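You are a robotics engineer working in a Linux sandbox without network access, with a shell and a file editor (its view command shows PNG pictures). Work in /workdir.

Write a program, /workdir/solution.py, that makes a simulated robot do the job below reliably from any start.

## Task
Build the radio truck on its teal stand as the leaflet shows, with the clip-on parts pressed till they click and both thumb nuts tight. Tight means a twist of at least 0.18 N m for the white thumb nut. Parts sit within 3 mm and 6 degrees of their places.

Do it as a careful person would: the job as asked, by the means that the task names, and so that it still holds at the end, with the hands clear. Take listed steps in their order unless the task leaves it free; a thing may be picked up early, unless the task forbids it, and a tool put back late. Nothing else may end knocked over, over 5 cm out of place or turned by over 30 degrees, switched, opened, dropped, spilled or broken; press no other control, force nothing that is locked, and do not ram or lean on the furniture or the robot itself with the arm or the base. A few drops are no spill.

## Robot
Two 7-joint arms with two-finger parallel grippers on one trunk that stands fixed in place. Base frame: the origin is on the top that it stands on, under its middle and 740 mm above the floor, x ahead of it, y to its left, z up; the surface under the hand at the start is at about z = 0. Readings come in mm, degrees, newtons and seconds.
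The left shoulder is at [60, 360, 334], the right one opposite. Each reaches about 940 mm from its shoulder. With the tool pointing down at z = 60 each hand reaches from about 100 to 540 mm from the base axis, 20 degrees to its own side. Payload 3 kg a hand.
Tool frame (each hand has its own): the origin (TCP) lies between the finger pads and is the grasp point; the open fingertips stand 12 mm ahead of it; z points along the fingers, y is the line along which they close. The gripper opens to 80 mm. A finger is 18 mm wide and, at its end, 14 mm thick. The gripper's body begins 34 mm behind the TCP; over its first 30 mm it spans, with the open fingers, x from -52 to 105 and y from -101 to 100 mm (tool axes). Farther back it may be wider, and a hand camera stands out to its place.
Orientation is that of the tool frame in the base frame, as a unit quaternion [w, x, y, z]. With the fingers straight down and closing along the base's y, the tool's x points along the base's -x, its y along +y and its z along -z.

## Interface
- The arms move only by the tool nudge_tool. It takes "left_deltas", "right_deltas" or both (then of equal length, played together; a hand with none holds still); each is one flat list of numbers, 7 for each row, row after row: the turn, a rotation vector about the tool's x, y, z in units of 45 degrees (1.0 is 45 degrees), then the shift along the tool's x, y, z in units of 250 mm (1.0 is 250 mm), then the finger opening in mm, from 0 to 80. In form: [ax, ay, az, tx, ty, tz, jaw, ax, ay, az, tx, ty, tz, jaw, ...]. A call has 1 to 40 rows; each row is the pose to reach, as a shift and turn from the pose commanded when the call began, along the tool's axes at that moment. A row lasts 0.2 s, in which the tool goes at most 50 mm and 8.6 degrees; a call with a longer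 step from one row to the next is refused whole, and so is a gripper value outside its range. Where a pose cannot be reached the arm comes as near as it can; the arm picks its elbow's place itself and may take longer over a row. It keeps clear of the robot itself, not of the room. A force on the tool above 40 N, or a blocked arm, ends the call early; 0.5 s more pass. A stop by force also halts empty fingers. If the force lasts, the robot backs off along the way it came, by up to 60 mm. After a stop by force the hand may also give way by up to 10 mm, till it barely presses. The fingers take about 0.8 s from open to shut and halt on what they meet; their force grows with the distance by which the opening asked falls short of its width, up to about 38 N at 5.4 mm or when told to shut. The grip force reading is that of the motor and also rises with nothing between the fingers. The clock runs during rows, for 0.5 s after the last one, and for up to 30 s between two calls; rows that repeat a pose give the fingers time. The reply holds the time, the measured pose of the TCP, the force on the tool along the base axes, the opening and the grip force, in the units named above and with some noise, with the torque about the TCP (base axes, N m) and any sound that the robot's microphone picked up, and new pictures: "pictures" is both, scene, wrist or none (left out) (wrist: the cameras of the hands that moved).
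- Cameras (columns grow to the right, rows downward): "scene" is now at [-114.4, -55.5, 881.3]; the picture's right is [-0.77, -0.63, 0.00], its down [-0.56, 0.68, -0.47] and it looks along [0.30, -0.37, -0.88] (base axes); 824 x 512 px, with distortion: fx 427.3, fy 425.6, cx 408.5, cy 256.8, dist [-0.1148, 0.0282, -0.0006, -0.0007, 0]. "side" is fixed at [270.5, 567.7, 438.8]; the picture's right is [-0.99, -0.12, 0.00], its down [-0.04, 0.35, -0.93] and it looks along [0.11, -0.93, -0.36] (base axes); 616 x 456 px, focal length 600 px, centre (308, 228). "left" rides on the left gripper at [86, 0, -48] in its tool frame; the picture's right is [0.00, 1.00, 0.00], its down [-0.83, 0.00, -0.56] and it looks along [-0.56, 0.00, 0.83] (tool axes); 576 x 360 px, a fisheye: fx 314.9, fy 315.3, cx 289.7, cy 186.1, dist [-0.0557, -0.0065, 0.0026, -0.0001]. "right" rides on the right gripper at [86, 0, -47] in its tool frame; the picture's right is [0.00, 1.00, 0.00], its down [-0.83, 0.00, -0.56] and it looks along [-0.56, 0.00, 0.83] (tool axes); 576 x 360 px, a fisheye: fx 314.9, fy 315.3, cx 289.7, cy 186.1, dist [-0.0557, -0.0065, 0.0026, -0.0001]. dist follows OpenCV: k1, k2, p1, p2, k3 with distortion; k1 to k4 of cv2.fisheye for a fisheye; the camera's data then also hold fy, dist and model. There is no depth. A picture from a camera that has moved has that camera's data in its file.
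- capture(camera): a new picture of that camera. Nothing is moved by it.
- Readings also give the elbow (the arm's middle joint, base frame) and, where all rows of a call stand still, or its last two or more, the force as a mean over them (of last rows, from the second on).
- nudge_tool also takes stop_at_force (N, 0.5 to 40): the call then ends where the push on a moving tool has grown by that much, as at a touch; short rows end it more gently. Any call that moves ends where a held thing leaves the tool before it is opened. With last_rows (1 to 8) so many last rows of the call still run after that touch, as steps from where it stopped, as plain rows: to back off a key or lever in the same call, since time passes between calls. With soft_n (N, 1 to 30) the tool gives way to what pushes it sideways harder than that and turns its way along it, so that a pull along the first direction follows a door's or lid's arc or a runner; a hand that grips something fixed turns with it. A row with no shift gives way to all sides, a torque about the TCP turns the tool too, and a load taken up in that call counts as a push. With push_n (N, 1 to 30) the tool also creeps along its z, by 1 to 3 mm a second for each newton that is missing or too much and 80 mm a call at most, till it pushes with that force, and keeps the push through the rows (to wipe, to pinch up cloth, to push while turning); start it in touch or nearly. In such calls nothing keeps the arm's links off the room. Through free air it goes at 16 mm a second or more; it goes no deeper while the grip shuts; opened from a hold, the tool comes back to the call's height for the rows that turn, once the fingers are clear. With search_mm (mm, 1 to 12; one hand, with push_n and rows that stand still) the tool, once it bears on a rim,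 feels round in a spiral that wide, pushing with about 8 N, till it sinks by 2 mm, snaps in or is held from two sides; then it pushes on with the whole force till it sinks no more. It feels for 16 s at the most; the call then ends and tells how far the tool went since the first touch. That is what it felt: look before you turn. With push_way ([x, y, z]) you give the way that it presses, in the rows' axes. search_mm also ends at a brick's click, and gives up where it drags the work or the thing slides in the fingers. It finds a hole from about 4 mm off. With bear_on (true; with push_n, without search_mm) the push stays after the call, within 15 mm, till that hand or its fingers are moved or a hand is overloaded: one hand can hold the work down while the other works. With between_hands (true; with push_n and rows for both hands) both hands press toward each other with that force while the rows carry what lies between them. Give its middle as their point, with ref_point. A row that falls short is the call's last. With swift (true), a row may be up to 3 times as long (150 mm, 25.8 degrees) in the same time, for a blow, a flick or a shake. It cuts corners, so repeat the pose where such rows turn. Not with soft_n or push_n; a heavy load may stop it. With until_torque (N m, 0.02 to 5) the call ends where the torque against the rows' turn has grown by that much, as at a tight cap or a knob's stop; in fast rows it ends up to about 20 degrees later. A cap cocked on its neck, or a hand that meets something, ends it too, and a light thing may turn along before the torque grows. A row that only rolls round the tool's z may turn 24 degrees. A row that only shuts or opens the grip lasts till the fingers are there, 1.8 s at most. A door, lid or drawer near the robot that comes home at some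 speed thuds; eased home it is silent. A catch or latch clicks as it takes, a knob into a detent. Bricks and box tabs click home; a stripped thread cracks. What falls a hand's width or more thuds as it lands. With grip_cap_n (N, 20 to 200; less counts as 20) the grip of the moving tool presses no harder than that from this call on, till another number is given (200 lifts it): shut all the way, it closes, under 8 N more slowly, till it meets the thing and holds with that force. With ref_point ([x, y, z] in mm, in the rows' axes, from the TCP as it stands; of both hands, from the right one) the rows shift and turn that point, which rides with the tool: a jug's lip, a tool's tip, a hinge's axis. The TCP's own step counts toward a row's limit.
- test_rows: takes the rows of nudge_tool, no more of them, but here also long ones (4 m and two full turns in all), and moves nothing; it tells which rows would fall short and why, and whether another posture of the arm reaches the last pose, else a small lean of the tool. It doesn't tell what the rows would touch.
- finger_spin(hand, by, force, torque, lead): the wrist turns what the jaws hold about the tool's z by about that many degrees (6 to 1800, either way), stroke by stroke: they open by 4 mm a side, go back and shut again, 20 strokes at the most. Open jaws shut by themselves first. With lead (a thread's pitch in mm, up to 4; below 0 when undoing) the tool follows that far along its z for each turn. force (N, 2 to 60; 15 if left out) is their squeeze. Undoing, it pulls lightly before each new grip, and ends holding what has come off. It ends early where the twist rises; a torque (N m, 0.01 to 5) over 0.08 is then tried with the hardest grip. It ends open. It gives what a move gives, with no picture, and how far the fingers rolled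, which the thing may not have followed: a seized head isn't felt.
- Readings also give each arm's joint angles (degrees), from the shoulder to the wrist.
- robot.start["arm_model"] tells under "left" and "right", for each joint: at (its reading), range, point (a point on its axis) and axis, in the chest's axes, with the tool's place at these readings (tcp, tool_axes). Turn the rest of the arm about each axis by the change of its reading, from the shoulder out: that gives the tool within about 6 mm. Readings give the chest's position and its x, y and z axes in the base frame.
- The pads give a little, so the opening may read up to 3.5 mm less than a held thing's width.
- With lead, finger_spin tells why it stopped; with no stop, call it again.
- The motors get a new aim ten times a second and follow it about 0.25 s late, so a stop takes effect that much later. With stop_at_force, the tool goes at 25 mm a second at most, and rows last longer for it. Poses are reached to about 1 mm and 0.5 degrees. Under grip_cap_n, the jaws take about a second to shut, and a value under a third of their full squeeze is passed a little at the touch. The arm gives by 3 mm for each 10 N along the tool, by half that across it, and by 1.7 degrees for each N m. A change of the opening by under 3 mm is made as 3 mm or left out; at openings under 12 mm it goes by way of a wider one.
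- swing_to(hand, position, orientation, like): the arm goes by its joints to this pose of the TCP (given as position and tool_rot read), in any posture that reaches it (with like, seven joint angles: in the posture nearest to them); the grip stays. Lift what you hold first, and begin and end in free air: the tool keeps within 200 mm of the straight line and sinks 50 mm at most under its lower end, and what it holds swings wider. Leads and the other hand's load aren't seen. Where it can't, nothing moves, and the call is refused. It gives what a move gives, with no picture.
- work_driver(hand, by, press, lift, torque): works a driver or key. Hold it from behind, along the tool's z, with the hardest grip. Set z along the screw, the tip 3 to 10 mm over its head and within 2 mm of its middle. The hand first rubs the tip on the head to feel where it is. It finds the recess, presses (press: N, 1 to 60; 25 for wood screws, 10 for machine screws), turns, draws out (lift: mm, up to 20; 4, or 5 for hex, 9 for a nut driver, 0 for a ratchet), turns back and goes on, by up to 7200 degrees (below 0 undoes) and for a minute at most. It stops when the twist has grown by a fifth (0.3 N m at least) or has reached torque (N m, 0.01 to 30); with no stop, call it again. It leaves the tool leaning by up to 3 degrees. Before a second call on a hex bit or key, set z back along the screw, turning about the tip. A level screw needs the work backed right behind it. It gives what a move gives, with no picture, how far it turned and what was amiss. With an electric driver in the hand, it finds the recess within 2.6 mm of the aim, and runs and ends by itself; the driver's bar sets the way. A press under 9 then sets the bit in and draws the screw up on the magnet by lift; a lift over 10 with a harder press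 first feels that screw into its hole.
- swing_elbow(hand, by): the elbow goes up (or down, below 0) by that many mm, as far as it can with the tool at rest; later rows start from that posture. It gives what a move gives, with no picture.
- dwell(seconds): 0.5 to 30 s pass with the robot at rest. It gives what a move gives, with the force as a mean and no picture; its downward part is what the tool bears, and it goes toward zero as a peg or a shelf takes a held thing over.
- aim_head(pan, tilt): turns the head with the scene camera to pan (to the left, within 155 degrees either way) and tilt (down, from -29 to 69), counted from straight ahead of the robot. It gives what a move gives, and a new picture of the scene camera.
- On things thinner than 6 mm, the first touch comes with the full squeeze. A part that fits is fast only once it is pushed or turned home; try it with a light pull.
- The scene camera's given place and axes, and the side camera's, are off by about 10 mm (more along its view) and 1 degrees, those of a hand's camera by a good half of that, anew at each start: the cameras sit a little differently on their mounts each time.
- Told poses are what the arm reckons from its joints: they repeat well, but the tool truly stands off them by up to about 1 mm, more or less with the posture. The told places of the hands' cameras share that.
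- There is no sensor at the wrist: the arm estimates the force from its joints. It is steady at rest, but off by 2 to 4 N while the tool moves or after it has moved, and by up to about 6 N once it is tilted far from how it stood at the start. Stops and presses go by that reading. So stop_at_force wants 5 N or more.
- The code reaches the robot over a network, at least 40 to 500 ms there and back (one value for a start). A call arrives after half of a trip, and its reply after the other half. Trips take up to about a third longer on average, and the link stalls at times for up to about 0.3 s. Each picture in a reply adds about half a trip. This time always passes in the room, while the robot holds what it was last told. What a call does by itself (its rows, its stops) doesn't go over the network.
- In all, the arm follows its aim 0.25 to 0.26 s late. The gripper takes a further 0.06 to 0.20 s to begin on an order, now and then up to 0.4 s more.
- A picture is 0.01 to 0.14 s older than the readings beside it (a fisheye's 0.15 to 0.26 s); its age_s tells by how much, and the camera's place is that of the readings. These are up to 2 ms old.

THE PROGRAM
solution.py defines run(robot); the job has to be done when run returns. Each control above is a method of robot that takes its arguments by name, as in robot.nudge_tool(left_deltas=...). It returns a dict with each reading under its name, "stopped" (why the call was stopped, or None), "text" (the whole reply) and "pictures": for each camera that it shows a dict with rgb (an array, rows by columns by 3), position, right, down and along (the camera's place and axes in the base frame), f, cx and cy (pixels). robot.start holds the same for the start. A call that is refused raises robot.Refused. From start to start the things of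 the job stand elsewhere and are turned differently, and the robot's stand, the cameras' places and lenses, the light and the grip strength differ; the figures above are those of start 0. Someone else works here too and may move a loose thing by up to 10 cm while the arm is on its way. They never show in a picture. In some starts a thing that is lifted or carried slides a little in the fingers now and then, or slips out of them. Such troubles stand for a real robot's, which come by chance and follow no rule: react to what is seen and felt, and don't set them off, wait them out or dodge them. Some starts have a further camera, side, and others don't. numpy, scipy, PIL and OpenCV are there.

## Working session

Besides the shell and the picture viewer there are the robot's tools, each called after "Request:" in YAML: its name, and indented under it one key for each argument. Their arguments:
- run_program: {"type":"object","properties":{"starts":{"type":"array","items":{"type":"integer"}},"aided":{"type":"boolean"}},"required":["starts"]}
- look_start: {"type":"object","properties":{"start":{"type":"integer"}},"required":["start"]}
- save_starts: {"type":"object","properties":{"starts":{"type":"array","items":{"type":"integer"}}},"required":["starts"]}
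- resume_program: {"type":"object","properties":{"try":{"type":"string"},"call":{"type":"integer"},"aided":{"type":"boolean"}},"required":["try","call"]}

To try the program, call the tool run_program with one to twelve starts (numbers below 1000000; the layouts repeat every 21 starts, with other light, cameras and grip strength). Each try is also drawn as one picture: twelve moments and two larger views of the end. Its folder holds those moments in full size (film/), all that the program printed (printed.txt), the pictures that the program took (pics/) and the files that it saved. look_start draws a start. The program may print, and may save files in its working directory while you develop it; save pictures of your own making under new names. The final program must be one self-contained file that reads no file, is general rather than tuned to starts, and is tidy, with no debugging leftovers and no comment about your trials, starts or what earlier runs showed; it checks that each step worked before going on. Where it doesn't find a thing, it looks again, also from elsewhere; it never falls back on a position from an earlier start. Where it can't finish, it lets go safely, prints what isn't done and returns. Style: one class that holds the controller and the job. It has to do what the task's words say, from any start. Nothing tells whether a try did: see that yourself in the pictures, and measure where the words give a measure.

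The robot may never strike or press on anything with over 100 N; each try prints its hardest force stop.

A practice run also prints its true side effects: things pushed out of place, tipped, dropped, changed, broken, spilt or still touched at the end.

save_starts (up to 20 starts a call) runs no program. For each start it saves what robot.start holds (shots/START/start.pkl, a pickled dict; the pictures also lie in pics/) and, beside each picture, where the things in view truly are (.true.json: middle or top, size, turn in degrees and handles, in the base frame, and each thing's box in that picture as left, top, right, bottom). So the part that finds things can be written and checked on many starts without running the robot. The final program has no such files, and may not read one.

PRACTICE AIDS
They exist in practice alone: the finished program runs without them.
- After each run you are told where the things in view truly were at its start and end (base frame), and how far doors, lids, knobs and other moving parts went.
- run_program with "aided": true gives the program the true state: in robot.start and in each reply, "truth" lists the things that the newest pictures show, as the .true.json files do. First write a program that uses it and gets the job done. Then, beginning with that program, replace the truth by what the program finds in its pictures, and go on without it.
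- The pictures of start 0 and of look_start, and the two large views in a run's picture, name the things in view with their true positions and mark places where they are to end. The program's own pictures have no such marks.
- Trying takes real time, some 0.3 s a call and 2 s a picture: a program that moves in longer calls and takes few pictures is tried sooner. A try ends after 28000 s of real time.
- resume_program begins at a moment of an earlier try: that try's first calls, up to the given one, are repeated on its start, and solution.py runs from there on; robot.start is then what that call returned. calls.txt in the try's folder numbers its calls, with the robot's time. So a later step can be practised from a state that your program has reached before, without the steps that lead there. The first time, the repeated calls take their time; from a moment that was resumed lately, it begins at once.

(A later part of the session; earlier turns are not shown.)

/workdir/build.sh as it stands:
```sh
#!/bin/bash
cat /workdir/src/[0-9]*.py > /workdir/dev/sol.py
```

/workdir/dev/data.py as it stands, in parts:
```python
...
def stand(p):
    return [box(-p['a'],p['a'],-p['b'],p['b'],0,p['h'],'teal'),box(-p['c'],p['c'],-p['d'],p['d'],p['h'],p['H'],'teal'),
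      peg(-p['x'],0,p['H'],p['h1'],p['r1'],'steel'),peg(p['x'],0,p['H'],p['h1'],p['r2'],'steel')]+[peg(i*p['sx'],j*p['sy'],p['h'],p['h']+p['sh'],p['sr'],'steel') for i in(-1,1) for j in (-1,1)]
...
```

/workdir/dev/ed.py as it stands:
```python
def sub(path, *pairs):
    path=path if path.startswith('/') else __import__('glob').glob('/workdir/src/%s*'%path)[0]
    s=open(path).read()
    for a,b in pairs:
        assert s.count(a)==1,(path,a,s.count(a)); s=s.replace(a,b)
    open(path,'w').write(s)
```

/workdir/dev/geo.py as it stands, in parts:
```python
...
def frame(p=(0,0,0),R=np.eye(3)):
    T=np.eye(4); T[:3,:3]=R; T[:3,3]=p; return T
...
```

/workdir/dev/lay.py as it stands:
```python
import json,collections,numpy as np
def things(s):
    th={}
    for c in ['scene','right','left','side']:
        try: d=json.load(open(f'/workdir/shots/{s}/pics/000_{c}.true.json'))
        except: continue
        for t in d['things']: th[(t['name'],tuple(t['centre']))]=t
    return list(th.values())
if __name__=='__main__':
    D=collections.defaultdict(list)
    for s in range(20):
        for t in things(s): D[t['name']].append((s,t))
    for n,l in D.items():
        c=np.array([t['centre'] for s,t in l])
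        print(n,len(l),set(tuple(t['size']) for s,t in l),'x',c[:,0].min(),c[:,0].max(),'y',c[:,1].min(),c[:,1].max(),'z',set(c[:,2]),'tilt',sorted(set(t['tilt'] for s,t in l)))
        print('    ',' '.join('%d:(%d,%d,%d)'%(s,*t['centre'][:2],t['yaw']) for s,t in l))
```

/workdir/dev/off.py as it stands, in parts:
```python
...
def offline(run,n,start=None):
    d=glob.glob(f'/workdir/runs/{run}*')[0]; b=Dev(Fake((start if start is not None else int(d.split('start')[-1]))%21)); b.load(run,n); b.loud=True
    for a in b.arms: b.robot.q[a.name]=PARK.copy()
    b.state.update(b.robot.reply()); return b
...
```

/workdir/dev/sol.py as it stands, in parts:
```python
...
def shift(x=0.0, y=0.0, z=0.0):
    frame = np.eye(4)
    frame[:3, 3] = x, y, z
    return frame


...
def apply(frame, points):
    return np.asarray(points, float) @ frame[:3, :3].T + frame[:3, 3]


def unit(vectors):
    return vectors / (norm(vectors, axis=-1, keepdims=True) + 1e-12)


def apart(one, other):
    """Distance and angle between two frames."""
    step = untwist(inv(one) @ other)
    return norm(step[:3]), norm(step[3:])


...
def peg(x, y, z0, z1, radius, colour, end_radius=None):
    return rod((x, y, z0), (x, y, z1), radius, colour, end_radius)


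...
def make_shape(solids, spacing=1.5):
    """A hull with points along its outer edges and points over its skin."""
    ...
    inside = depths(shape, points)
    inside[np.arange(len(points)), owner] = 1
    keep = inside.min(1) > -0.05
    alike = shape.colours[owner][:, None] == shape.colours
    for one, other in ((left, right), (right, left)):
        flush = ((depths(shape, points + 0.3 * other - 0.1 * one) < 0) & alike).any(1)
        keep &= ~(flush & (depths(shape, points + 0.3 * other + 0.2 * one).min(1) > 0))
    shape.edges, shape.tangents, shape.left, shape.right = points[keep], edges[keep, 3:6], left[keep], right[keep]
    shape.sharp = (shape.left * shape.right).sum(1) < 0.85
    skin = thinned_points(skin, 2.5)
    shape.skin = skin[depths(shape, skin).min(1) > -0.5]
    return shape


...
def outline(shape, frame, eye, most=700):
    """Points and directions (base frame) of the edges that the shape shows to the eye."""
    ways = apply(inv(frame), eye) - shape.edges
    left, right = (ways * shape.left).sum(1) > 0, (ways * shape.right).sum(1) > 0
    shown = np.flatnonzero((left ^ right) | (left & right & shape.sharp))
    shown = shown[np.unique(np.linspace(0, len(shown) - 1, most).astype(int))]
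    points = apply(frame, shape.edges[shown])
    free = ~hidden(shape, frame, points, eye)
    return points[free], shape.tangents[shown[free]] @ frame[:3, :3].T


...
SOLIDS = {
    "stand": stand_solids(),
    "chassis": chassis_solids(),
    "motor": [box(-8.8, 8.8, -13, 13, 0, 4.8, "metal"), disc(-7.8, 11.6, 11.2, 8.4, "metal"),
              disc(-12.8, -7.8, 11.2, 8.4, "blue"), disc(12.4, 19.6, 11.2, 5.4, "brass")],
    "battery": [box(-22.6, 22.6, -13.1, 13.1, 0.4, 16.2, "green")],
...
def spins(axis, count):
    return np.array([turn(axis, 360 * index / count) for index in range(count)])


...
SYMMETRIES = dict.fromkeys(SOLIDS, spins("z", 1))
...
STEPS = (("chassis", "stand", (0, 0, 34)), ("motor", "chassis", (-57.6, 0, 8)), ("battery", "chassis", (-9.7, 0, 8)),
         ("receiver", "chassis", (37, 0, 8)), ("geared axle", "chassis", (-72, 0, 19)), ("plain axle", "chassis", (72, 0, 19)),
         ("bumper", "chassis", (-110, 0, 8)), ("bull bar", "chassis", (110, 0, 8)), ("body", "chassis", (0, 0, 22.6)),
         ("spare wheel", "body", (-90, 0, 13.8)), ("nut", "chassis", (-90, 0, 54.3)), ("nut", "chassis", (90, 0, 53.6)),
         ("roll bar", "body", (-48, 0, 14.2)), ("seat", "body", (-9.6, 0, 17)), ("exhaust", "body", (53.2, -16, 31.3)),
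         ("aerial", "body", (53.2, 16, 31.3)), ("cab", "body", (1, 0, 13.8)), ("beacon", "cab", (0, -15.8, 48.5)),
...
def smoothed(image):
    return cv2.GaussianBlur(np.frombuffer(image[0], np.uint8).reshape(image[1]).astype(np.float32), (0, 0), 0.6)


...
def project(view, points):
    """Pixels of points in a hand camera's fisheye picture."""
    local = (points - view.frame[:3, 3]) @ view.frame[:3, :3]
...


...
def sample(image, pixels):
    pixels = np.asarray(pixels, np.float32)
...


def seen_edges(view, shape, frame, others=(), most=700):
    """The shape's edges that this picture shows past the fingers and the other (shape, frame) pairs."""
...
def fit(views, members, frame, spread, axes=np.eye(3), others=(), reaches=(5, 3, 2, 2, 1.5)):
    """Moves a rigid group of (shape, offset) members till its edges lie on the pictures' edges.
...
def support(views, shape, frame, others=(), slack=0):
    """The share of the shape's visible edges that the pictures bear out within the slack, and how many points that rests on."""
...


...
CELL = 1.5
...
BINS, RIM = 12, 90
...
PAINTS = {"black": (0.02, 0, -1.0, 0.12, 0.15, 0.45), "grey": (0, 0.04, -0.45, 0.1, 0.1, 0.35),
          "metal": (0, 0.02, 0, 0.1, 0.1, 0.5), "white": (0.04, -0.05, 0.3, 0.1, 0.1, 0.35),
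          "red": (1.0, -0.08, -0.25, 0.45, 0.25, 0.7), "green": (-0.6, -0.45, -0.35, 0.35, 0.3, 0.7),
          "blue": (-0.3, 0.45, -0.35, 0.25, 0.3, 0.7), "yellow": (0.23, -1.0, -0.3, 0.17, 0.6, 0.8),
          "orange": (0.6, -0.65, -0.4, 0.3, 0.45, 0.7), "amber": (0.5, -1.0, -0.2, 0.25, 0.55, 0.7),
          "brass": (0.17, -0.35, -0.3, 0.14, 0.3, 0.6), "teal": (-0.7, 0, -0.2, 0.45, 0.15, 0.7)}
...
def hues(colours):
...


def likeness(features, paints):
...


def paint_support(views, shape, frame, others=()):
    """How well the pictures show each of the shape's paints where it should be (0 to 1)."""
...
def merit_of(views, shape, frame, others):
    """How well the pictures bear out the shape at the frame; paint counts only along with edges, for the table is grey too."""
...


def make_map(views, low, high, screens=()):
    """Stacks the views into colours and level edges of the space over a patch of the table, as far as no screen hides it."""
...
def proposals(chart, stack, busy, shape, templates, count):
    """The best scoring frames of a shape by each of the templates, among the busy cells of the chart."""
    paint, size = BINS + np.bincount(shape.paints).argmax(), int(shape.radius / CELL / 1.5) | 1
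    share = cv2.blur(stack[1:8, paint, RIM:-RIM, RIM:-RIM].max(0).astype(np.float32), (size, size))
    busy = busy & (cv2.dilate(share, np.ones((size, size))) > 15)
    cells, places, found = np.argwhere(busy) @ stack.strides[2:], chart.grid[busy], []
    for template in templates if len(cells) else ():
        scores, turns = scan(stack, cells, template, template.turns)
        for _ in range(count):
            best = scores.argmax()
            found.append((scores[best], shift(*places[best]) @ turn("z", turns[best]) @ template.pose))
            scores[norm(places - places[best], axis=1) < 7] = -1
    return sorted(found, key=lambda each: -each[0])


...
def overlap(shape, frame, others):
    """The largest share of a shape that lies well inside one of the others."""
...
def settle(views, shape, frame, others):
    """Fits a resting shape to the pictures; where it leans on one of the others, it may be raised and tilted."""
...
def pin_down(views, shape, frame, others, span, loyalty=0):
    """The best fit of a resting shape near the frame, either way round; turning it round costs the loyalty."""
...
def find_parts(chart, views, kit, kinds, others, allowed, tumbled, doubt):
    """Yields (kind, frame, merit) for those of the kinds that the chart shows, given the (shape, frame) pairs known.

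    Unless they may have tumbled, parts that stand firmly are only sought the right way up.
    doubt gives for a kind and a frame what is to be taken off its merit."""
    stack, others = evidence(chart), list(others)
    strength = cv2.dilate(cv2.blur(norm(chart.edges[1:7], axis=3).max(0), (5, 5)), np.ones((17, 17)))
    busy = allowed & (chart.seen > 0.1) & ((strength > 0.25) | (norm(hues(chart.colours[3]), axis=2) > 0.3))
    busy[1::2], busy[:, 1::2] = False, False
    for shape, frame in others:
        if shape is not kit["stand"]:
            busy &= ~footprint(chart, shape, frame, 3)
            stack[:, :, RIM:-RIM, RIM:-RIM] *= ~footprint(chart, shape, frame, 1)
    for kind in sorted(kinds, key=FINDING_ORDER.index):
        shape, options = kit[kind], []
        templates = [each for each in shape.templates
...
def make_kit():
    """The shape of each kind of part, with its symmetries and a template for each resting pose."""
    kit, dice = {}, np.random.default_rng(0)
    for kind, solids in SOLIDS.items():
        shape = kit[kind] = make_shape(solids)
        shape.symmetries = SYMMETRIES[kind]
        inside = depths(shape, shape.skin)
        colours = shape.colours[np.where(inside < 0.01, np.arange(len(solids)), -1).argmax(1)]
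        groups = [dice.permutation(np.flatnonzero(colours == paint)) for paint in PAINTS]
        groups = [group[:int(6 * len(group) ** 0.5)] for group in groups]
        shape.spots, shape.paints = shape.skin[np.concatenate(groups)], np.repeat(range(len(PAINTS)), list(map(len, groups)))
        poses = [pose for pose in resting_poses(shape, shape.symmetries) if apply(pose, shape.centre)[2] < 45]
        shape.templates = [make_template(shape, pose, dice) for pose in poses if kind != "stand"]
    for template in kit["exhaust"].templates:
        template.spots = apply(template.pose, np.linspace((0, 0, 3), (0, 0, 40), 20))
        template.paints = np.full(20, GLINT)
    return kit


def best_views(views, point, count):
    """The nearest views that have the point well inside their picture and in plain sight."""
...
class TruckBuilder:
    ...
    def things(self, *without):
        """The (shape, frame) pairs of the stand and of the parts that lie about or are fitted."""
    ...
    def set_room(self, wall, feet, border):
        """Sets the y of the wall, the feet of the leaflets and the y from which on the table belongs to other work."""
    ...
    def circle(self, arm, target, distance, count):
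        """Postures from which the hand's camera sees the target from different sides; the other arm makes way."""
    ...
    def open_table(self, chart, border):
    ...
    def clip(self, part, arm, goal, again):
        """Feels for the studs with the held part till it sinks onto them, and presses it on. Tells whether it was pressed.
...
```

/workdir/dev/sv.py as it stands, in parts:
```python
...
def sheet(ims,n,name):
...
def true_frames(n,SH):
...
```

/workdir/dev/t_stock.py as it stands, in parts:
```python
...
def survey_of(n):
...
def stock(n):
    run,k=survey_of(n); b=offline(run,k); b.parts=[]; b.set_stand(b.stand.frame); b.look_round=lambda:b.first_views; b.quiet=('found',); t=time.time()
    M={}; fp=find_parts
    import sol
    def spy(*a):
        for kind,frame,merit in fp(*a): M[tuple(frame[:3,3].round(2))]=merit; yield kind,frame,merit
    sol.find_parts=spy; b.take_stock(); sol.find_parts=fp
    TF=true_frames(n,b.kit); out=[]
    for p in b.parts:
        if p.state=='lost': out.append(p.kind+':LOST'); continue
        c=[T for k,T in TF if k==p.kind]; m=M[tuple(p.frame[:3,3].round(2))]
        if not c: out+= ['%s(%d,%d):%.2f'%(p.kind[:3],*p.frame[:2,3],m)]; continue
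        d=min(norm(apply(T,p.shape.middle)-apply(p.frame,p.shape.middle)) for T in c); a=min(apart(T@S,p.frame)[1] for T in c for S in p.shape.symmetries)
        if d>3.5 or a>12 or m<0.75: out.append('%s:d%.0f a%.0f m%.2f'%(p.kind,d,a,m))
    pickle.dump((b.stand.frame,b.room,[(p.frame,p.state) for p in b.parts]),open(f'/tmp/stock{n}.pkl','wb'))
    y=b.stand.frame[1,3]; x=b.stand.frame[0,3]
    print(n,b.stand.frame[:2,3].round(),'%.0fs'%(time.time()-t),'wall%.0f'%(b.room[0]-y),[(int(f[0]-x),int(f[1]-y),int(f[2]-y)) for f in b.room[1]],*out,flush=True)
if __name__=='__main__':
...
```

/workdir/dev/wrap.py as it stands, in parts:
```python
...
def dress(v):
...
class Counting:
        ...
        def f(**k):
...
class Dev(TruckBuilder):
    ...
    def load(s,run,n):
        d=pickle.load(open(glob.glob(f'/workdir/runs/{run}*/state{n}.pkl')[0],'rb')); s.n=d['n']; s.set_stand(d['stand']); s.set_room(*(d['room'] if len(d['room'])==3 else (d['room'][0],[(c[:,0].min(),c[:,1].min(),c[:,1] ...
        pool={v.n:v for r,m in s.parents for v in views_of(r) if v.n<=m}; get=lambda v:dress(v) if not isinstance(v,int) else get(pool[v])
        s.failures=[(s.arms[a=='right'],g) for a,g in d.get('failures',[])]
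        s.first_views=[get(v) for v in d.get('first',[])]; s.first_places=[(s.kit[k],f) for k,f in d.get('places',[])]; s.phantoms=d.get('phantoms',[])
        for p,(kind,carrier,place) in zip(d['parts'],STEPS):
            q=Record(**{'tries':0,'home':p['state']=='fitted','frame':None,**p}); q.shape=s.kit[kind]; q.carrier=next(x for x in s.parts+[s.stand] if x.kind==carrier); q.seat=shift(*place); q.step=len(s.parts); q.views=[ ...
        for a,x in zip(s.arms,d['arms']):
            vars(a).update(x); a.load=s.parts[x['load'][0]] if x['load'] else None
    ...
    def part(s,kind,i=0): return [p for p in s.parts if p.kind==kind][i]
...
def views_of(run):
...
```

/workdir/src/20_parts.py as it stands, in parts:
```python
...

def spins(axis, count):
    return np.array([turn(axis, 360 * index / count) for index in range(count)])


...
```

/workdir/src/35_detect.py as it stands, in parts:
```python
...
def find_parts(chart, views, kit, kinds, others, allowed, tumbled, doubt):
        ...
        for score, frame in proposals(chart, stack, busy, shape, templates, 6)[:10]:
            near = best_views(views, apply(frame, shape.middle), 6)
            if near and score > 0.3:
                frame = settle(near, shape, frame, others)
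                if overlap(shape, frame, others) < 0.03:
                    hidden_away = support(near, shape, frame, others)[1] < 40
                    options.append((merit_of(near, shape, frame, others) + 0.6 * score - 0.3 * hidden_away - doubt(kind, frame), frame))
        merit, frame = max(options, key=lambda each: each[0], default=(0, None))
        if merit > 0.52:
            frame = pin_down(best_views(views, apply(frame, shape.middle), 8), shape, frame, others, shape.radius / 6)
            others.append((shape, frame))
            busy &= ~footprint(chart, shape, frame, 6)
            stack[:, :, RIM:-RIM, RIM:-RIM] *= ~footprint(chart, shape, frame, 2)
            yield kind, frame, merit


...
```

```bash
cd /workdir && cat > /tmp/e1.py <<'E'
from ed import sub
sub('/workdir/dev/wrap.py', ('''        s.failures=[(s.arms''','''        for v in pool.values(): v.frame=v.told@d['arms'][v.hand=='right']['correction']
        s.failures=[(s.arms'''))
sub('/workdir/dev/t_stock.py',('''[(int(f[0]-x),int(f[1]-y),int(f[2]-y)) for f in b.room[1]]''','''str([(int(f[0]-x),int(f[1]-y),int(f[2]-y)) for f in b.room[1] if f[1]<y+400]).replace(' ','')'''))
E
./py /tmp/e1.py; cd dev; (../py t_stock.py 0 1 2 3 4 5 6 7 8 9 2>&1 | cut -c1-260 > /tmp/a.txt &  ../py t_stock.py 10 11 12 13 14 15 16 17 18 19 2>&1 | cut -c1-260 > /tmp/b.txt; wait); cat /tmp/a.txt /tmp/b.txt
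```

```text
0 [ 325. -299.] 28s wall-538 [(194,-226,200),(194,385,1069)] exhaust:d4 a3 m0.90 cab(451,-483):1.30 bea(189,-447):1.31 bea(238,-347):1.27
1 [326.   0.] 27s wall-538 [(179,-167,263),(188,385,1069),(317,3,218)] exhaust:d4 a3 m0.99 cab(458,-311):1.25 bea(340,117):1.46 bea(484,-204):1.33
2 [326.  -0.] 30s wall-539 [(187,387,1069),(194,-109,321)] exhaust:d1 a88 m0.89 cab(326,-141):1.29 bea(401,30):1.39 bea(120,184):1.32
3 [324.   0.] 29s wall-539 [(188,385,1069),(197,-269,158),(262,-199,69)] exhaust:d4 a4 m0.96 cab(445,-336):1.22 bea(218,88):1.46 bea(243,-7):1.43
4 [ 325. -301.] 27s wall-538 [(189,387,1069),(199,-283,152)] roll bar:d1 a178 m1.21 exhaust:d5 a3 m0.81 cab(453,-480):1.38 bea(394,-213):1.39 bea(414,-262):1.36
5 [ 325. -199.] 28s wall-538 [(188,388,1069),(194,-164,266)] cab(449,-585):1.44 bea(419,-57):1.49 bea(480,-220):1.31
6 [ 276. -250.] 28s wall-539 [(190,385,1069),(205,-238,189)] cab(510,-576):1.36 bea(179,-205):1.54 bea(219,-386):1.29
7 [325.  -0.] 32s wall-538 [(189,385,1069),(207,-185,243)] exhaust:d5 a2 m0.88 cab(597,-391):1.22 bea(407,-52):1.41 bea(23,-206):1.38
8 [324.  -0.] 31s wall-539 [(187,-228,199),(188,388,1069)] cab(577,-311):1.24 bea(173,-5):1.43 bea(116,-25):1.39
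9 [325.   1.] 30s wall-539 [(187,385,1069),(198,-276,153)] exhaust:d177 a90 m0.61 cab(488,-392):1.28 bea(27,97):1.47 bea(366,102):1.46
955 MB
10 [326.  -1.] 29s wall-538 [(187,385,1069),(196,-241,184),(253,-187,87)] exhaust:d6 a1 m0.63 cab(601,-323):1.05 bea(226,246):1.35 bea(179,57):1.30
11 [326.   0.] 29s wall-538 [(188,384,1069),(194,-250,176)] exhaust:d311 a173 m0.98 cab(440,-346):1.10 bea(70,-93):1.45 bea(417,-127):1.35
12 [324.   0.] 28s wall-538 [(187,385,1069),(194,-261,167)] motor:d0 a1 m0.71 cab(481,-373):1.26 bea(245,47):1.42 beacon:LOST
13 [324. -99.] 29s wall-536 [(192,385,1069),(201,-173,252)] cab(320,-241):1.17 bea(399,-299):1.26 bea(233,-107):1.20
14 [327. -50.] 29s wall-538 [(187,390,1069),(198,-238,188)] exhaust:d357 a90 m0.65 cab(451,-459):0.96 bea(262,156):1.34 bea(280,-141):1.22
15 [325. -50.] 25s wall-538 [(190,386,1069),(211,-192,238)] cab(137,-165):1.34 bea(323,244):1.52 bea(154,-6):1.49
16 [ 326. -200.] 28s wall-538 [(182,-234,193),(187,385,1069)] exhaust:d6 a1 m0.66 cab(454,-663):1.51 bea(213,-70):1.49 bea(429,-232):1.45
17 [325.   1.] 31s wall-539 [(188,384,1069),(201,-217,213)] cab(586,-352):1.27 bea(388,170):1.40 bea(294,94):1.38
18 [325.  -0.] 30s wall-538 [(183,-234,196),(189,387,1069)] cab(433,-326):1.29 bea(200,15):1.45 bea(155,140):1.41
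19 [325.  -0.] 31s wall-538 [(184,-238,188),(187,388,1069)] exhaust:d161 a90 m0.67 cab(620,-308):1.28 bea(350,-219):1.35 bea(94,6):1.25
1010 MB
```

```bash
cd /workdir/dev && cat > t_exh.py <<'E'
from t_stock import *
from sv import sheet
def crop(v,p,shape=None,T=None,r=45,S=160):
    c=project(v,p); k=r*315/norm(v.frame[:3,3]-p); z=S/(2*k)
    im=cv2.warpAffine(np.ascontiguousarray(v.rgb[...,::-1]),np.array([[z,0,S/2-z*c[0]],[0,z,S/2-z*c[1]]]),(S,S),flags=cv2.INTER_CUBIC)
    if shape is not None:
        for q in (project(v,seen_edges(v,shape,T)[0][::3])-c)*z+S/2: cv2.circle(im,tuple(q.round().astype(int).tolist()),0,(0,0,255),-1)
    return im
if __name__=='__main__':
  ims=[]
  for n in map(int,sys.argv[2:]):
    b=offline(*survey_of(n)); kind=sys.argv[1]; sh=b.kit[kind]; st=pickle.load(open(f'/tmp/stock{n}.pkl','rb')); V=b.first_views
    T=[T for k,T in true_frames(n,b.kit) if k==kind][0]; F=[f for (f,s),q in zip(st[2],STEPS) if q[0]==kind][0]
    for X in (T,F):
        p=apply(X,sh.middle); near=best_views(V,p,6); Y=pin_down(near,sh,X,[],6)
        print(n,p.round(),len(near),'%.2f %.2f'%(support(near,sh,Y)[0],paint_support(near,sh,Y)),[int(norm(v.frame[:3,3]-p)) for v in near])
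        ims+=[crop(v,p,*((sh,Y) if i==0 else ())) for i,v in enumerate((near*4)[:4])]
  sheet(ims,8,'/workdir/m1.png')
E
../py t_exh.py exhaust 2 9 11 14 19
```

```text
2 [276.  -9.   7.] 6 0.02 0.62 [202, 227, 232, 233, 234, 239]
2 [276. -10.   7.] 6 0.32 0.59 [202, 227, 232, 234, 234, 239]
9 [ 126. -139.    7.] 6 0.22 0.90 [303, 305, 310, 315, 343, 360]
9 [-27. -51.  21.] 5 0.12 0.83 [329, 386, 440, 464, 512]
11 [324. 272.   7.] 6 0.16 0.88 [315, 323, 324, 354, 360, 373]
11 [207. -17.   2.] 6 0.23 0.84 [186, 235, 236, 244, 252, 254]
14 [310.  60.   7.] 6 0.15 0.91 [201, 202, 258, 265, 280, 290]
14 [-30. -49.  21.] 4 0.16 0.84 [398, 451, 474, 518]
19 [194. 263.   7.] 6 0.26 0.92 [318, 329, 350, 359, 373, 411]
19 [354. 250.  21.] 6 0.13 0.93 [309, 321, 322, 333, 359, 376]
```

View /workdir/m1.png

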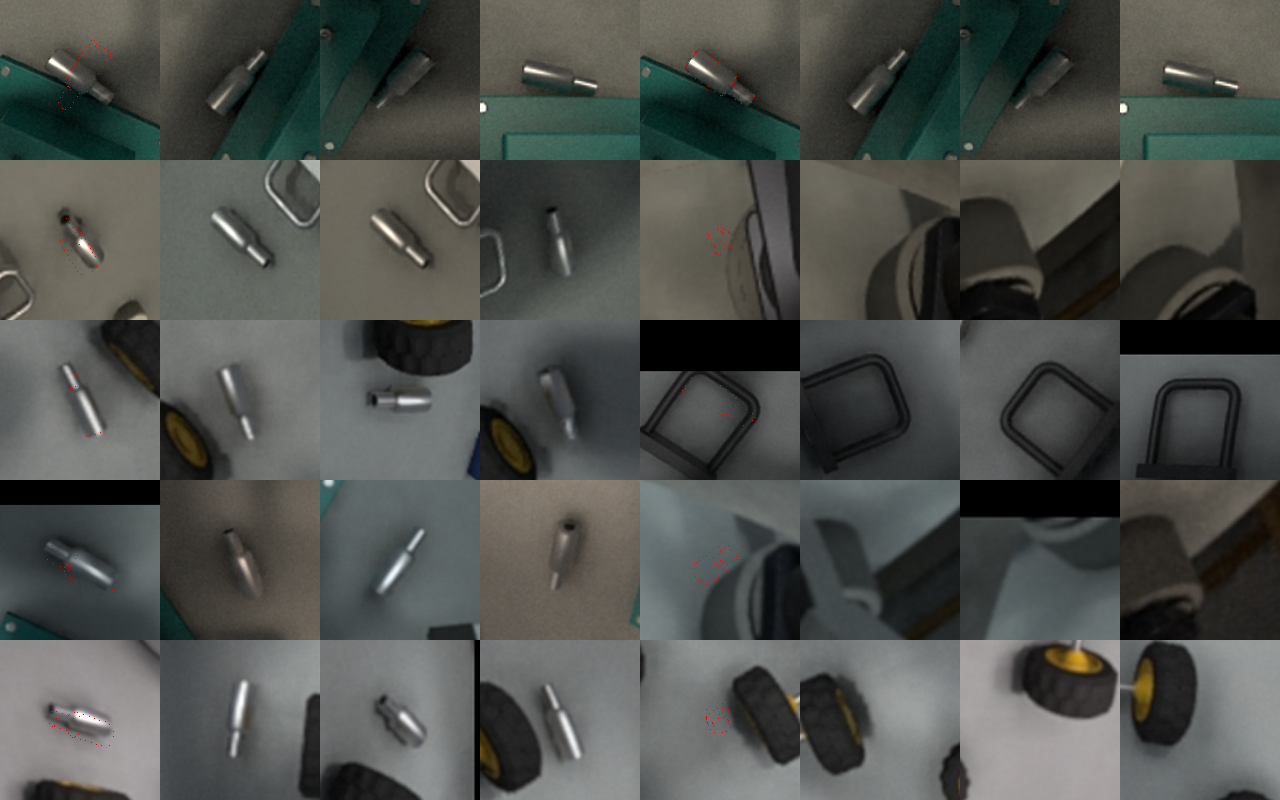

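```bash
cd /workdir && cat > /tmp/e1.py <<'E'
from ed import sub
sub('35_', ('''    """How well the pictures bear out the shape at the frame; paint counts only along with edges, for the table is grey too."""
    edges = support(views, shape, frame, others)[0]
    return edges + 0.5 * paint_support(views, shape, frame, others) * np.clip(edges / 0.2, 0, 1)
''','''    return support(views, shape, frame, others)[0] + 0.5 * paint_support(views, shape, frame, others)
'''),
('''    """How well the pictures show each of the shape's paints where it should be (0 to 1)."""
    spots, marks = apply(frame, shape.spots), []
''','''    """How well the pictures show each of the shape's paints where it should be, set off from what is round it (0 to 1)."""
    spots, marks = apply(frame, shape.spots), []
    ring = spins("z", 24)[:, :3, 0] * (shape.radius + 4)
'''),
('''            features = hues((sample(smoothed(view.image), project(view, spots[shown])) + 2) / view.grey)
            paints = np.array(list(PAINTS.values()))[shape.paints[shown]] * [1, 1, 1, 1.2, 1.2, 2]
            marks += zip(shape.paints[shown], likeness(features, paints))
''','''            inside, outside = (hues((sample(smoothed(view.image), project(view, points)) + 2) / view.grey)
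                               for points in (spots[shown], apply(frame, shape.middle) + ring @ view.frame[:3, :3].T))
            paints = np.array(list(PAINTS.values()))[shape.paints[shown]] * [1, 1, 1, 1.2, 1.2, 2]
            contrast = np.clip(norm(inside - np.median(outside, 0), axis=1) / 0.12 - 0.4, 0, 1)
            marks += zip(shape.paints[shown], likeness(inside, paints) * contrast)
'''))
E
./py /tmp/e1.py; ./build.sh; cd dev; cat > t_exh2.py <<'E'
from t_stock import *
import sol,os
def chart_of(b,n):
    f=f'/tmp/chart{n}.pkl'
    if not os.path.exists(f):
        x,y=b.stand.frame[:2,3]; c=make_map(b.first_views,(-30,y-620),(x+340,y+470)); c.colours=c.colours.astype(np.float16); c.edges=c.edges.astype(np.float16); pickle.dump(c,open(f,'wb'))
    c=pickle.load(open(f,'rb')); c.colours=c.colours.astype(np.float32); c.edges=c.edges.astype(np.float32); return c
def restock(n):
    b=offline(*survey_of(n)); st=pickle.load(open(f'/tmp/stock{n}.pkl','rb')); b.set_room(*st[1]); b.parts=[]
    for (kind,carrier,place),(f,s) in zip(STEPS,st[2]):
        b.parts.append(Record(kind=kind,shape=b.kit[kind],carrier=next(p for p in b.parts+[b.stand] if p.kind==carrier),seat=shift(*place),state=s,step=len(b.parts),home=False,frame=f,tries=0,views=[]))
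    return b
if __name__=='__main__':
  kind=sys.argv[1]
  for n in map(int,sys.argv[2:]):
    b=restock(n); p=b.part(kind); p.state='lost'; c=chart_of(b,n); T=apply([T for k,T in true_frames(n,b.kit) if k==kind][0],p.shape.middle)
    L=[]; S=[]; pr=sol.proposals
    def spy(*a):
        r=pr(*a); S.extend(r); return r
    sol.proposals=spy
    def doubt(k,f):
        near=best_views(b.first_views,apply(f,p.shape.middle),6); sc=min(S,key=lambda s:sum(apart(s[1],f)))[0]
        L.append((norm(apply(f,p.shape.middle)-T)<8,sc,support(near,p.shape,f,b.things())[0],paint_support(near,p.shape,f,b.things()))); return 0
    r=list(find_parts(c,b.first_views,b.kit,[kind],b.things(),b.open_table(c,b.border-15),False,doubt)); sol.proposals=pr
    best=lambda t:max([l for l in L if l[0]==t],key=lambda l:0.6*l[1]+l[2]+0.5*l[3],default=(0,0,0,0))[1:]
    print(n,'rank',[i for i,s in enumerate(S) if norm(apply(s[1],p.shape.middle)-T)<8][:1],'true %.2f %.2f %.2f'%best(True),'false %.2f %.2f %.2f'%best(False),'%.0f'%norm(apply(r[0][1],p.shape.middle)-T) if r else None,flush=True)
E
(../py t_exh2.py exhaust 0 1 2 3 4 5 6 7 8 9 2>&1 | cut -c1-260 > /tmp/a.txt &  ../py t_exh2.py exhaust 10 11 12 13 14 15 16 17 18 19 2>&1 | cut -c1-260 > /tmp/b.txt; wait); cat /tmp/a.txt /tmp/b.txt
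```

```text
0 rank [0] true 0.56 0.17 0.80 false 0.55 0.05 0.64 2
1 rank [0] true 0.59 0.19 0.76 false 0.56 0.11 0.41 0
2 rank [0] true 0.62 0.21 0.49 false 0.59 0.09 0.41 1
3 rank [0] true 0.64 0.17 0.83 false 0.49 0.02 0.49 4
4 rank [] true 0.00 0.00 0.00 false 0.63 0.01 0.42 721
5 rank [] true 0.00 0.00 0.00 false 0.56 -0.01 0.52 406
6 rank [0] true 0.62 0.27 0.74 false 0.49 0.02 0.52 1
7 rank [0] true 0.61 0.15 0.76 false 0.59 0.08 0.60 5
8 rank [0] true 0.62 0.25 0.67 false 0.53 0.11 0.66 1
9 rank [] true 0.00 0.00 0.00 false 0.54 0.03 0.76 142
10 rank [1] true 0.52 0.09 0.69 false 0.53 0.04 0.45 6
11 rank [1] true 0.55 0.16 0.71 false 0.51 0.10 0.55 1
12 rank [0] true 0.63 0.22 0.74 false 0.56 0.08 0.57 0
13 rank [0] true 0.62 0.19 0.85 false 0.54 0.18 0.70 1
14 rank [2] true 0.56 0.04 0.62 false 0.41 0.06 0.57 2
15 rank [0] true 0.64 0.29 0.74 false 0.63 0.10 0.68 1
16 rank [0] true 0.57 0.10 0.71 false 0.49 0.08 0.41 6
17 rank [] true 0.00 0.00 0.00 false 0.56 0.11 0.64 286
18 rank [1] true 0.54 0.15 0.76 false 0.56 0.10 0.63 3
19 rank [] true 0.00 0.00 0.00 false 0.53 0.10 0.49 211
```

```bash
cd /workdir/dev; cat > t_exh3.py <<'E'
from t_exh2 import *
from sv import sheet
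ims=[]
for n in map(int,sys.argv[1:]):
    b=restock(n); c=chart_of(b,n); p=b.part('exhaust'); T=apply([T for k,T in true_frames(n,b.kit) if k=='exhaust'][0],p.shape.middle)
    i,j=((T[:2]-c.low)/CELL).astype(int); s=np.s_[max(i-30,0):i+30,j-30:j+30]
    col=c.colours[2][s]; e=c.edges[2][s]; f=hues(col); ridge=f[...,2]-cv2.GaussianBlur(f[...,2],(0,0),4)
    ang=(np.degrees(np.arctan2(e[...,1],e[...,0]))%360/2).astype(np.uint8); hsv=np.dstack([ang,np.full_like(ang,255),np.clip(norm(e,axis=2)*400,0,255).astype(np.uint8)])
    for im in (np.clip(col[...,::-1]*128,0,255).astype(np.uint8),cv2.cvtColor(hsv,cv2.COLOR_HSV2BGR),np.dstack([np.clip(128+ridge*800,0,255).astype(np.uint8)]*3)):
        ims.append(cv2.resize(im,(180,180),interpolation=cv2.INTER_NEAREST))
sheet(ims,6,'/workdir/m1.png')
E
../py t_exh3.py 4 5 9 17 19 14 10 16
```

```text
(no output)
```

View /workdir/m1.png

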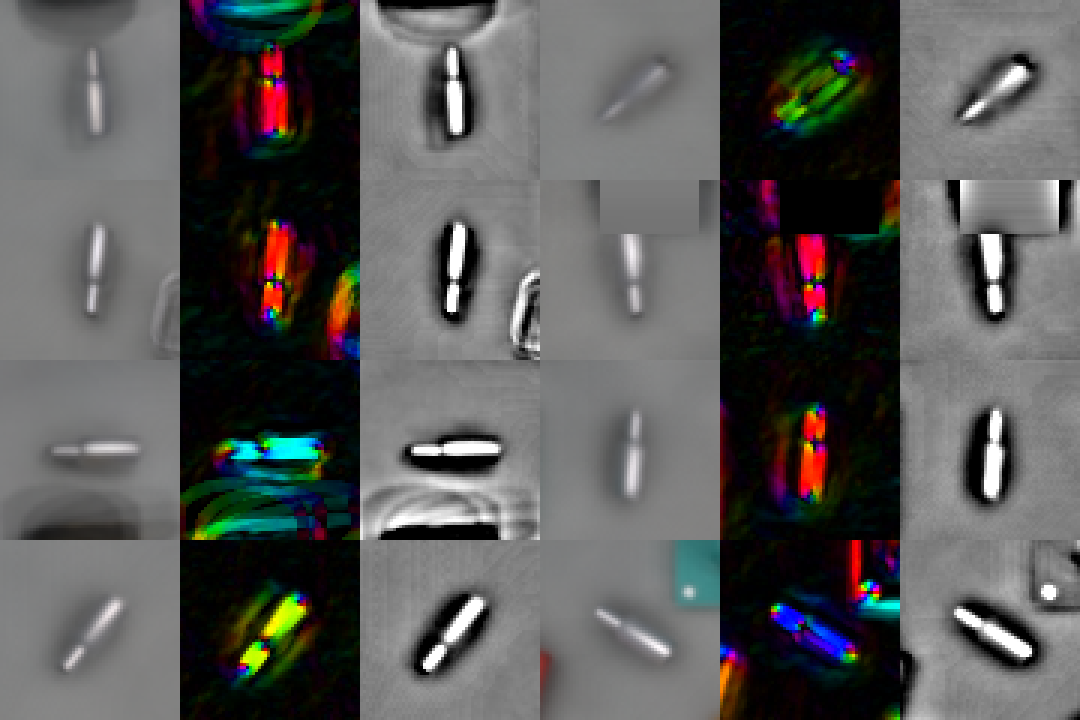

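```bash
cd /workdir && cat > /tmp/e1.py <<'E'
from ed import sub
sub('10_', ('''    return points[free], shape.tangents[shown[free]] @ frame[:3, :3].T
''','''    points, tangents = points[free], shape.tangents[shown[free]] @ frame[:3, :3].T
    if shape.gleam and abs(frame[2, 2]) < 0.5:
        return map(np.vstack, zip((points, tangents), outline(shape.gleam, shift(z=3) @ frame, eye, most)))
    return points, tangents
'''),('''    shape.sharp = (shape.left * shape.right).sum(1) < 0.85
''','''    shape.sharp, shape.gleam = (shape.left * shape.right).sum(1) < 0.85, None
'''))
sub('20_',('''

def spins(axis, count):''','''
# Where the polished exhaust mirrors the lights when it lies; its outline is faint, for there it mirrors the table.
GLEAM = [peg(0, 0, 1, 26, 2.3, "white"), peg(0, 0, 29.5, 41, 1.5, "white")]


def spins(axis, count):'''))
sub('35_', ('''        shape.symmetries = SYMMETRIES[kind]
''','''        shape.symmetries, shape.gleam = SYMMETRIES[kind], make_shape(GLEAM) if kind == "exhaust" else None
'''),
('''    paint, size = BINS + np.bincount(shape.paints).argmax(), int(shape.radius / CELL / 1.5) | 1
''','''    paint, size = BINS + np.bincount(shape.paints).argmax(), int(shape.radius / CELL / 1.5) | 1
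'''),
('''    busy = busy & (cv2.dilate(share, np.ones((size, size))) > 15)
''','''    busy = busy & (cv2.dilate(share, np.ones((size, size))) > (-1 if shape.gleam else 15))
'''),
('''            contrast = np.clip(norm(inside - np.median(outside, 0), axis=1) / 0.12 - 0.4, 0, 1)
''','''            contrast = np.clip(norm(inside - np.clip(inside, *np.percentile(outside, (25, 75), 0)), axis=1) / 0.1 - 0.2, 0, 1)
'''))
sub('/workdir/dev/t_exh2.py',("""'%.0f'%norm(apply(r[0][1],p.shape.middle)-T) if r else None""","""('d%.1f a%.0f m%.2f'%(norm((apply(r[0][1],p.shape.middle)-T)[:2]),np.degrees(np.arccos(r[0][1][:3,2]@[T for k,T in true_frames(n,b.kit) if k==kind][0][:3,2])),merit_of(best_views(b.first_views,T,6),p.shape,r[0][1],b.things()))) if r else None"""))
E
./py /tmp/e1.py; ./build.sh; cd dev; 
(../py t_exh2.py exhaust 0 1 2 3 4 5 6 7 8 9 2>&1 | cut -c1-260 > /tmp/a.txt &  ../py t_exh2.py exhaust 10 11 12 13 14 15 16 17 18 19 2>&1 | cut -c1-260 > /tmp/b.txt; wait); cat /tmp/a.txt /tmp/b.txt
```

```text
0 rank [0] true 0.69 0.23 0.32 false 0.55 0.07 0.29 d0.9 a1 m0.37
1 rank [0] true 0.75 0.29 0.53 false 0.55 0.07 0.15 d0.2 a1 m0.55
2 rank [0] true 0.69 0.29 0.25 false 0.61 0.06 0.08 d0.7 a89 m0.41
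3 rank [0] true 0.72 0.24 0.82 false 0.55 0.11 0.28 d0.4 a1 m0.66
4 rank [1] true 0.61 0.23 0.55 false 0.57 0.07 0.36 d1.2 a4 m0.51
5 rank [] true 0.00 0.00 0.00 false 0.58 0.06 0.14 None
6 rank [0] true 0.70 0.27 0.66 false 0.49 0.02 0.34 d0.8 a1 m0.60
7 rank [0] true 0.75 0.27 0.72 false 0.46 0.07 0.02 d0.7 a2 m0.62
8 rank [0] true 0.76 0.26 0.62 false 0.58 0.05 0.43 d1.3 a1 m0.56
9 rank [0] true 0.62 0.26 0.80 false 0.60 0.02 0.13 d0.4 a0 m0.66
10 rank [0] true 0.67 0.21 0.57 false 0.54 0.11 0.33 d1.9 a1 m0.52
11 rank [0] true 0.67 0.24 0.39 false 0.56 0.01 0.24 d1.4 a1 m0.44
12 rank [0] true 0.70 0.26 0.57 false 0.54 0.03 0.43 d0.8 a0 m0.59
13 rank [0] true 0.69 0.24 0.79 false 0.56 0.04 0.26 d1.0 a0 m0.64
14 rank [0] true 0.68 0.20 0.61 false 0.56 0.05 0.13 d2.1 a2 m0.50
15 rank [0] true 0.69 0.25 0.61 false 0.63 0.07 0.15 d0.5 a0 m0.56
16 rank [0] true 0.74 0.17 0.63 false 0.58 0.01 0.25 d0.8 a1 m0.54
17 rank [2] true 0.57 0.22 0.63 false 0.58 0.04 0.30 d0.6 a0 m0.58
18 rank [0] true 0.68 0.24 0.80 false 0.55 0.05 0.07 d1.2 a1 m0.64
19 rank [1] true 0.62 0.21 0.61 false 0.58 0.03 0.01 d1.0 a1 m0.51
```

```bash
cd /workdir && cat > /tmp/e1.py <<'E'
from ed import sub
sub('35_', ('(25, 75)','(35, 65)'),
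('''np.clip(ridge * 8, -1, 1.2)''','''np.clip(np.minimum(ridge, features[..., 2] + 0.02) * 8, -1, 1.2)'''))
E
./py /tmp/e1.py; ./build.sh; cd dev; cat > t_merit.py <<'E'
from off import *
kit=make_kit(); R={}; rng=np.random.default_rng(0)
for run in ('056_start0','056_start1','056_start2','056_start8'):
    V=[v for v in views_of(run) if len(v.things)>5]
    for v in V[::2]:
        v=dress(v); th=[(kit[k],f,k,s) for k,f,s in v.things]
        for sh,f,k,s in th:
            m=apply(f,sh.middle)
            if k=='stand' or s=='held' or norm(m-v.frame[:3,3])>235 or not best_views([v],m,1): continue
            o=[(a,b) for a,b,_,_ in th if b is not f]
            if support([v],sh,f,o)[1]<40: continue
            g=settle([v],sh,f,o) if s=='loose' else fit([v],[(sh,np.eye(4))],f,(2,2,2,2,2,3),others=o)
            R.setdefault((k,s),[]).append((support([v],sh,g,o)[0],paint_support([v],sh,g,o)))
            if s=='loose':
                g=shift(*unit(rng.normal(size=2))*(2*sh.radius+10))@f; o=[(a,b) for a,b,_,_ in th]
                if best_views([v],apply(g,sh.middle),1) and overlap(sh,g,o)==0 and support([v],sh,g,o)[1]>40:
                    g=settle([v],sh,g,o); R.setdefault((k,'x'),[]).append((support([v],sh,g,o)[0],paint_support([v],sh,g,o)))
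        v.rgb=v.image=None
for k in SOLIDS:
    print('%-12s'%k,*['%s n%-3d %s p%.2f |'%(s[:3],len(a),np.percentile(a@[1,.5],(5,25,50) if s!='x' else (50,95)).round(2),np.median(a[:,1])) for s in('loose','fitted','x') if (k,s) in R for a in [np.array(R[k,s])]])
E
(../py t_merit.py 2>&1 | cut -c1-260 > /tmp/a.txt &  ../py t_exh2.py exhaust 0 2 4 5 9 10 11 17 19 2>&1 | cut -c1-260 > /tmp/b.txt; wait); cat /tmp/a.txt /tmp/b.txt
```

```text
stand       
chassis      loo n4   [0.6  0.63 0.66] p0.56 | fit n100 [0.3  0.49 0.59] p0.39 | x n1   [0.34 0.34] p0.63 |
motor        loo n25  [0.48 0.59 0.67] p0.58 | fit n52  [0.41 0.6  0.72] p0.50 | x n14  [0.04 0.13] p0.05 |
battery      loo n11  [0.49 0.59 0.79] p0.59 | fit n51  [0.42 0.77 0.86] p0.59 | x n10  [0.01 0.04] p0.01 |
receiver     loo n19  [0.82 0.94 1.03] p0.66 | fit n43  [0.82 0.89 0.98] p0.50 | x n13  [0.01 0.09] p0.03 |
geared axle  loo n16  [0.59 0.73 0.82] p0.60 | fit n85  [0.34 0.51 0.68] p0.46 | x n2   [0.15 0.2 ] p0.25 |
plain axle   loo n10  [0.64 0.7  0.8 ] p0.49 | fit n62  [0.5  0.62 0.71] p0.44 | x n8   [0.04 0.19] p0.13 |
bumper       loo n97  [0.36 0.51 0.6 ] p0.61 | fit n31  [0.22 0.48 0.6 ] p0.38 | x n59  [0.03 0.2 ] p0.06 |
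bull bar     loo n29  [0.53 0.61 0.72] p0.62 | fit n25  [0.26 0.34 0.46] p0.35 | x n13  [0.16 0.37] p0.31 |
body         loo n112 [0.78 0.93 0.98] p0.73 | fit n79  [0.18 0.62 0.76] p0.54 | x n19  [0.06 0.23] p0.05 |
spare wheel  loo n17  [0.85 0.91 0.94] p0.64 | fit n33  [0.32 0.39 0.54] p0.46 | x n6   [0.03 0.1 ] p0.06 |
nut          loo n62  [0.73 0.88 0.98] p0.66 | fit n58  [0.64 0.85 1.  ] p0.62 | x n48  [0.05 0.19] p0.08 |
roll bar     loo n19  [0.5  0.85 1.05] p0.75 | fit n45  [0.13 0.21 0.33] p0.19 | x n8   [0.07 0.21] p0.11 |
seat         loo n40  [0.36 0.73 0.95] p0.75 | fit n16  [0.28 0.52 0.81] p0.67 | x n29  [0.01 0.03] p0.02 |
exhaust      loo n50  [0.08 0.28 0.44] p0.48 | fit n25  [0.2  0.35 0.46] p0.09 | x n33  [0.08 0.3 ] p0.14 |
aerial       loo n32  [0.83 0.9  0.95] p0.64 | fit n15  [0.22 0.46 0.66] p0.57 | x n19  [0.01 0.04] p0.02 |
cab          loo n15  [0.52 0.83 0.95] p0.55 | fit n12  [0.46 0.61 0.72] p0.49 | x n5   [0.02 0.15] p0.03 |
beacon       loo n106 [0.43 0.75 0.9 ] p0.54 | fit n1   [0.71 0.71 0.71] p0.39 | x n89  [0.01 0.05] p0.00 |
0 rank [0] true 0.68 0.23 0.49 false 0.54 0.07 0.45 d0.9 a1 m0.47
2 rank [0] true 0.65 0.29 0.36 false 0.43 0.06 0.48 d0.7 a89 m0.47
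4 rank [0] true 0.58 0.23 0.60 false 0.50 0.13 0.35 d1.2 a4 m0.53
5 rank [] true 0.00 0.00 0.00 false 0.51 0.09 0.41 d299.6 a130 m0.41
9 rank [1] true 0.58 0.26 0.83 false 0.31 0.13 0.66 d0.4 a0 m0.67
10 rank [0] true 0.65 0.21 0.65 false 0.47 0.06 0.62 d1.9 a1 m0.57
11 rank [0] true 0.53 0.24 0.58 false 0.35 0.18 0.73 d1.4 a1 m0.53
17 rank [0] true 0.57 0.22 0.78 false 0.40 0.05 0.63 d0.6 a0 m0.65
19 rank [0] true 0.59 0.21 0.67 false 0.39 0.14 0.52 d1.0 a1 m0.54
```

```bash
cd /workdir && cat > /tmp/e1.py <<'E'
from ed import sub
sub('35_', ('''            contrast = np.clip(norm(inside - np.clip(inside, *np.percentile(outside, (35, 65), 0)), axis=1) / 0.1 - 0.2, 0, 1)
            marks += zip(shape.paints[shown], likeness(inside, paints) * contrast)
''','''            contrast = norm(inside - np.clip(inside, *np.percentile(outside, (30, 70), 0)), axis=1) / 0.1 - 0.2
            marks += zip(shape.paints[shown], likeness(inside, paints) * np.clip(np.maximum(contrast, norm(inside, axis=1) / 0.4 - 1), 0, 1))
'''),('strength > 0.25','strength > 0.18'))
sub('/workdir/dev/t_stock.py',('m<0.75','m<0.9'),("if not c: out+=","if not c and m<1: out+="),("""%(p.kind[:3],*p.frame[:2,3],m)]; continue""","""%(p.kind[:3],*p.frame[:2,3],m)]
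        if not c: continue"""),(""",'wall%.0f'%(b.room[0]-y),str([(int(f[0]-x),int(f[1]-y),int(f[2]-y)) for f in b.room[1] if f[1]<y+400]).replace(' ','')""",""))
E
./py /tmp/e1.py; ./build.sh; cd dev; (../py t_stock.py 0 1 2 3 4 5 6 7 8 9 2>&1 | cut -c1-260 > /tmp/a.txt &  ../py t_stock.py 10 11 12 13 14 15 16 17 18 19 2>&1 | cut -c1-260 > /tmp/b.txt; wait); cat /tmp/a.txt /tmp/b.txt
```

```text
0 [ 325. -299.] 31s motor:d1 a1 m0.87 exhaust:d1 a1 m0.85
1 [326.   0.] 31s chassis:d1 a0 m0.90
2 [326.  -0.] 35s exhaust:d1 a89 m0.86
3 [324.   0.] 34s motor:d1 a0 m0.84
4 [ 325. -301.] 33s roll bar:d1 a178 m1.19 exhaust:d1 a4 m0.87
5 [ 325. -199.] 34s motor:d1 a1 m0.87 exhaust:d300 a130 m0.57
6 [ 276. -250.] 30s motor:d1 a0 m0.85 exhaust:d0 a1 m0.84
7 [325.  -0.] 34s
8 [324.  -0.] 34s motor:d1 a1 m0.87
9 [325.   1.] 36s motor:d1 a0 m0.89
977 MB
10 [326.  -1.] 31s motor:d2 a1 m0.85
11 [326.   0.] 31s motor:d0 a0 m0.86 exhaust:d1 a1 m0.80
12 [324.   0.] 34s motor:d0 a1 m0.70 beacon:LOST
13 [324. -99.] 33s chassis:d1 a1 m0.80 motor:d1 a1 m0.87
14 [327. -50.] 34s chassis:d1 a1 m0.83 motor:d0 a1 m0.79 cab(451,-459):0.96
15 [325. -50.] 33s chassis:d1 a0 m0.75 motor:d1 a2 m0.76
16 [ 326. -200.] 32s chassis:d1 a0 m0.87 motor:d1 a2 m0.89
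17 [325.   1.] 33s motor:d1 a0 m0.84
18 [325.  -0.] 33s motor:d1 a1 m0.89
19 [325.  -0.] 37s motor:d1 a1 m0.83 exhaust:d1 a1 m0.88
1029 MB
```

```bash
cd /workdir && sed -i 's/if merit > 0.52:/if merit > 0.62:/' src/35_detect.py && ./build.sh && cd dev && cat > /tmp/t.py <<'E'
from t_exh import *
from t_exh2 import *
ims=[]
for n,kind in ((4,'roll bar'),(5,'exhaust')):
    b=restock(n); p=b.part(kind); T=[T for k,T in true_frames(n,b.kit) if k==kind][0]; X=p.frame if n==4 else T; m=apply(X,p.shape.middle); near=best_views(b.first_views,m,6); print([int(norm(v.frame[:3,3]-m)) for v in near])
    ims+=[crop(v,m,p.shape,X,r=50,S=200) for v in (near*3)[:3]]
b=restock(12); c=chart_of(b,12); im=np.clip(c.colours[2][...,::-1]*128,0,255).astype(np.uint8)[::-1,::-1]; top=np.hstack(ims); im=cv2.resize(np.ascontiguousarray(im),(1200,int(1200*im.shape[0]/im.shape[1])))
cv2.imwrite('/workdir/m1.png',np.vstack([top,im]))
E
../py /tmp/t.py
```

```text
[234, 238, 254, 254, 261, 263]
[263, 294, 304, 307, 329, 330]
```

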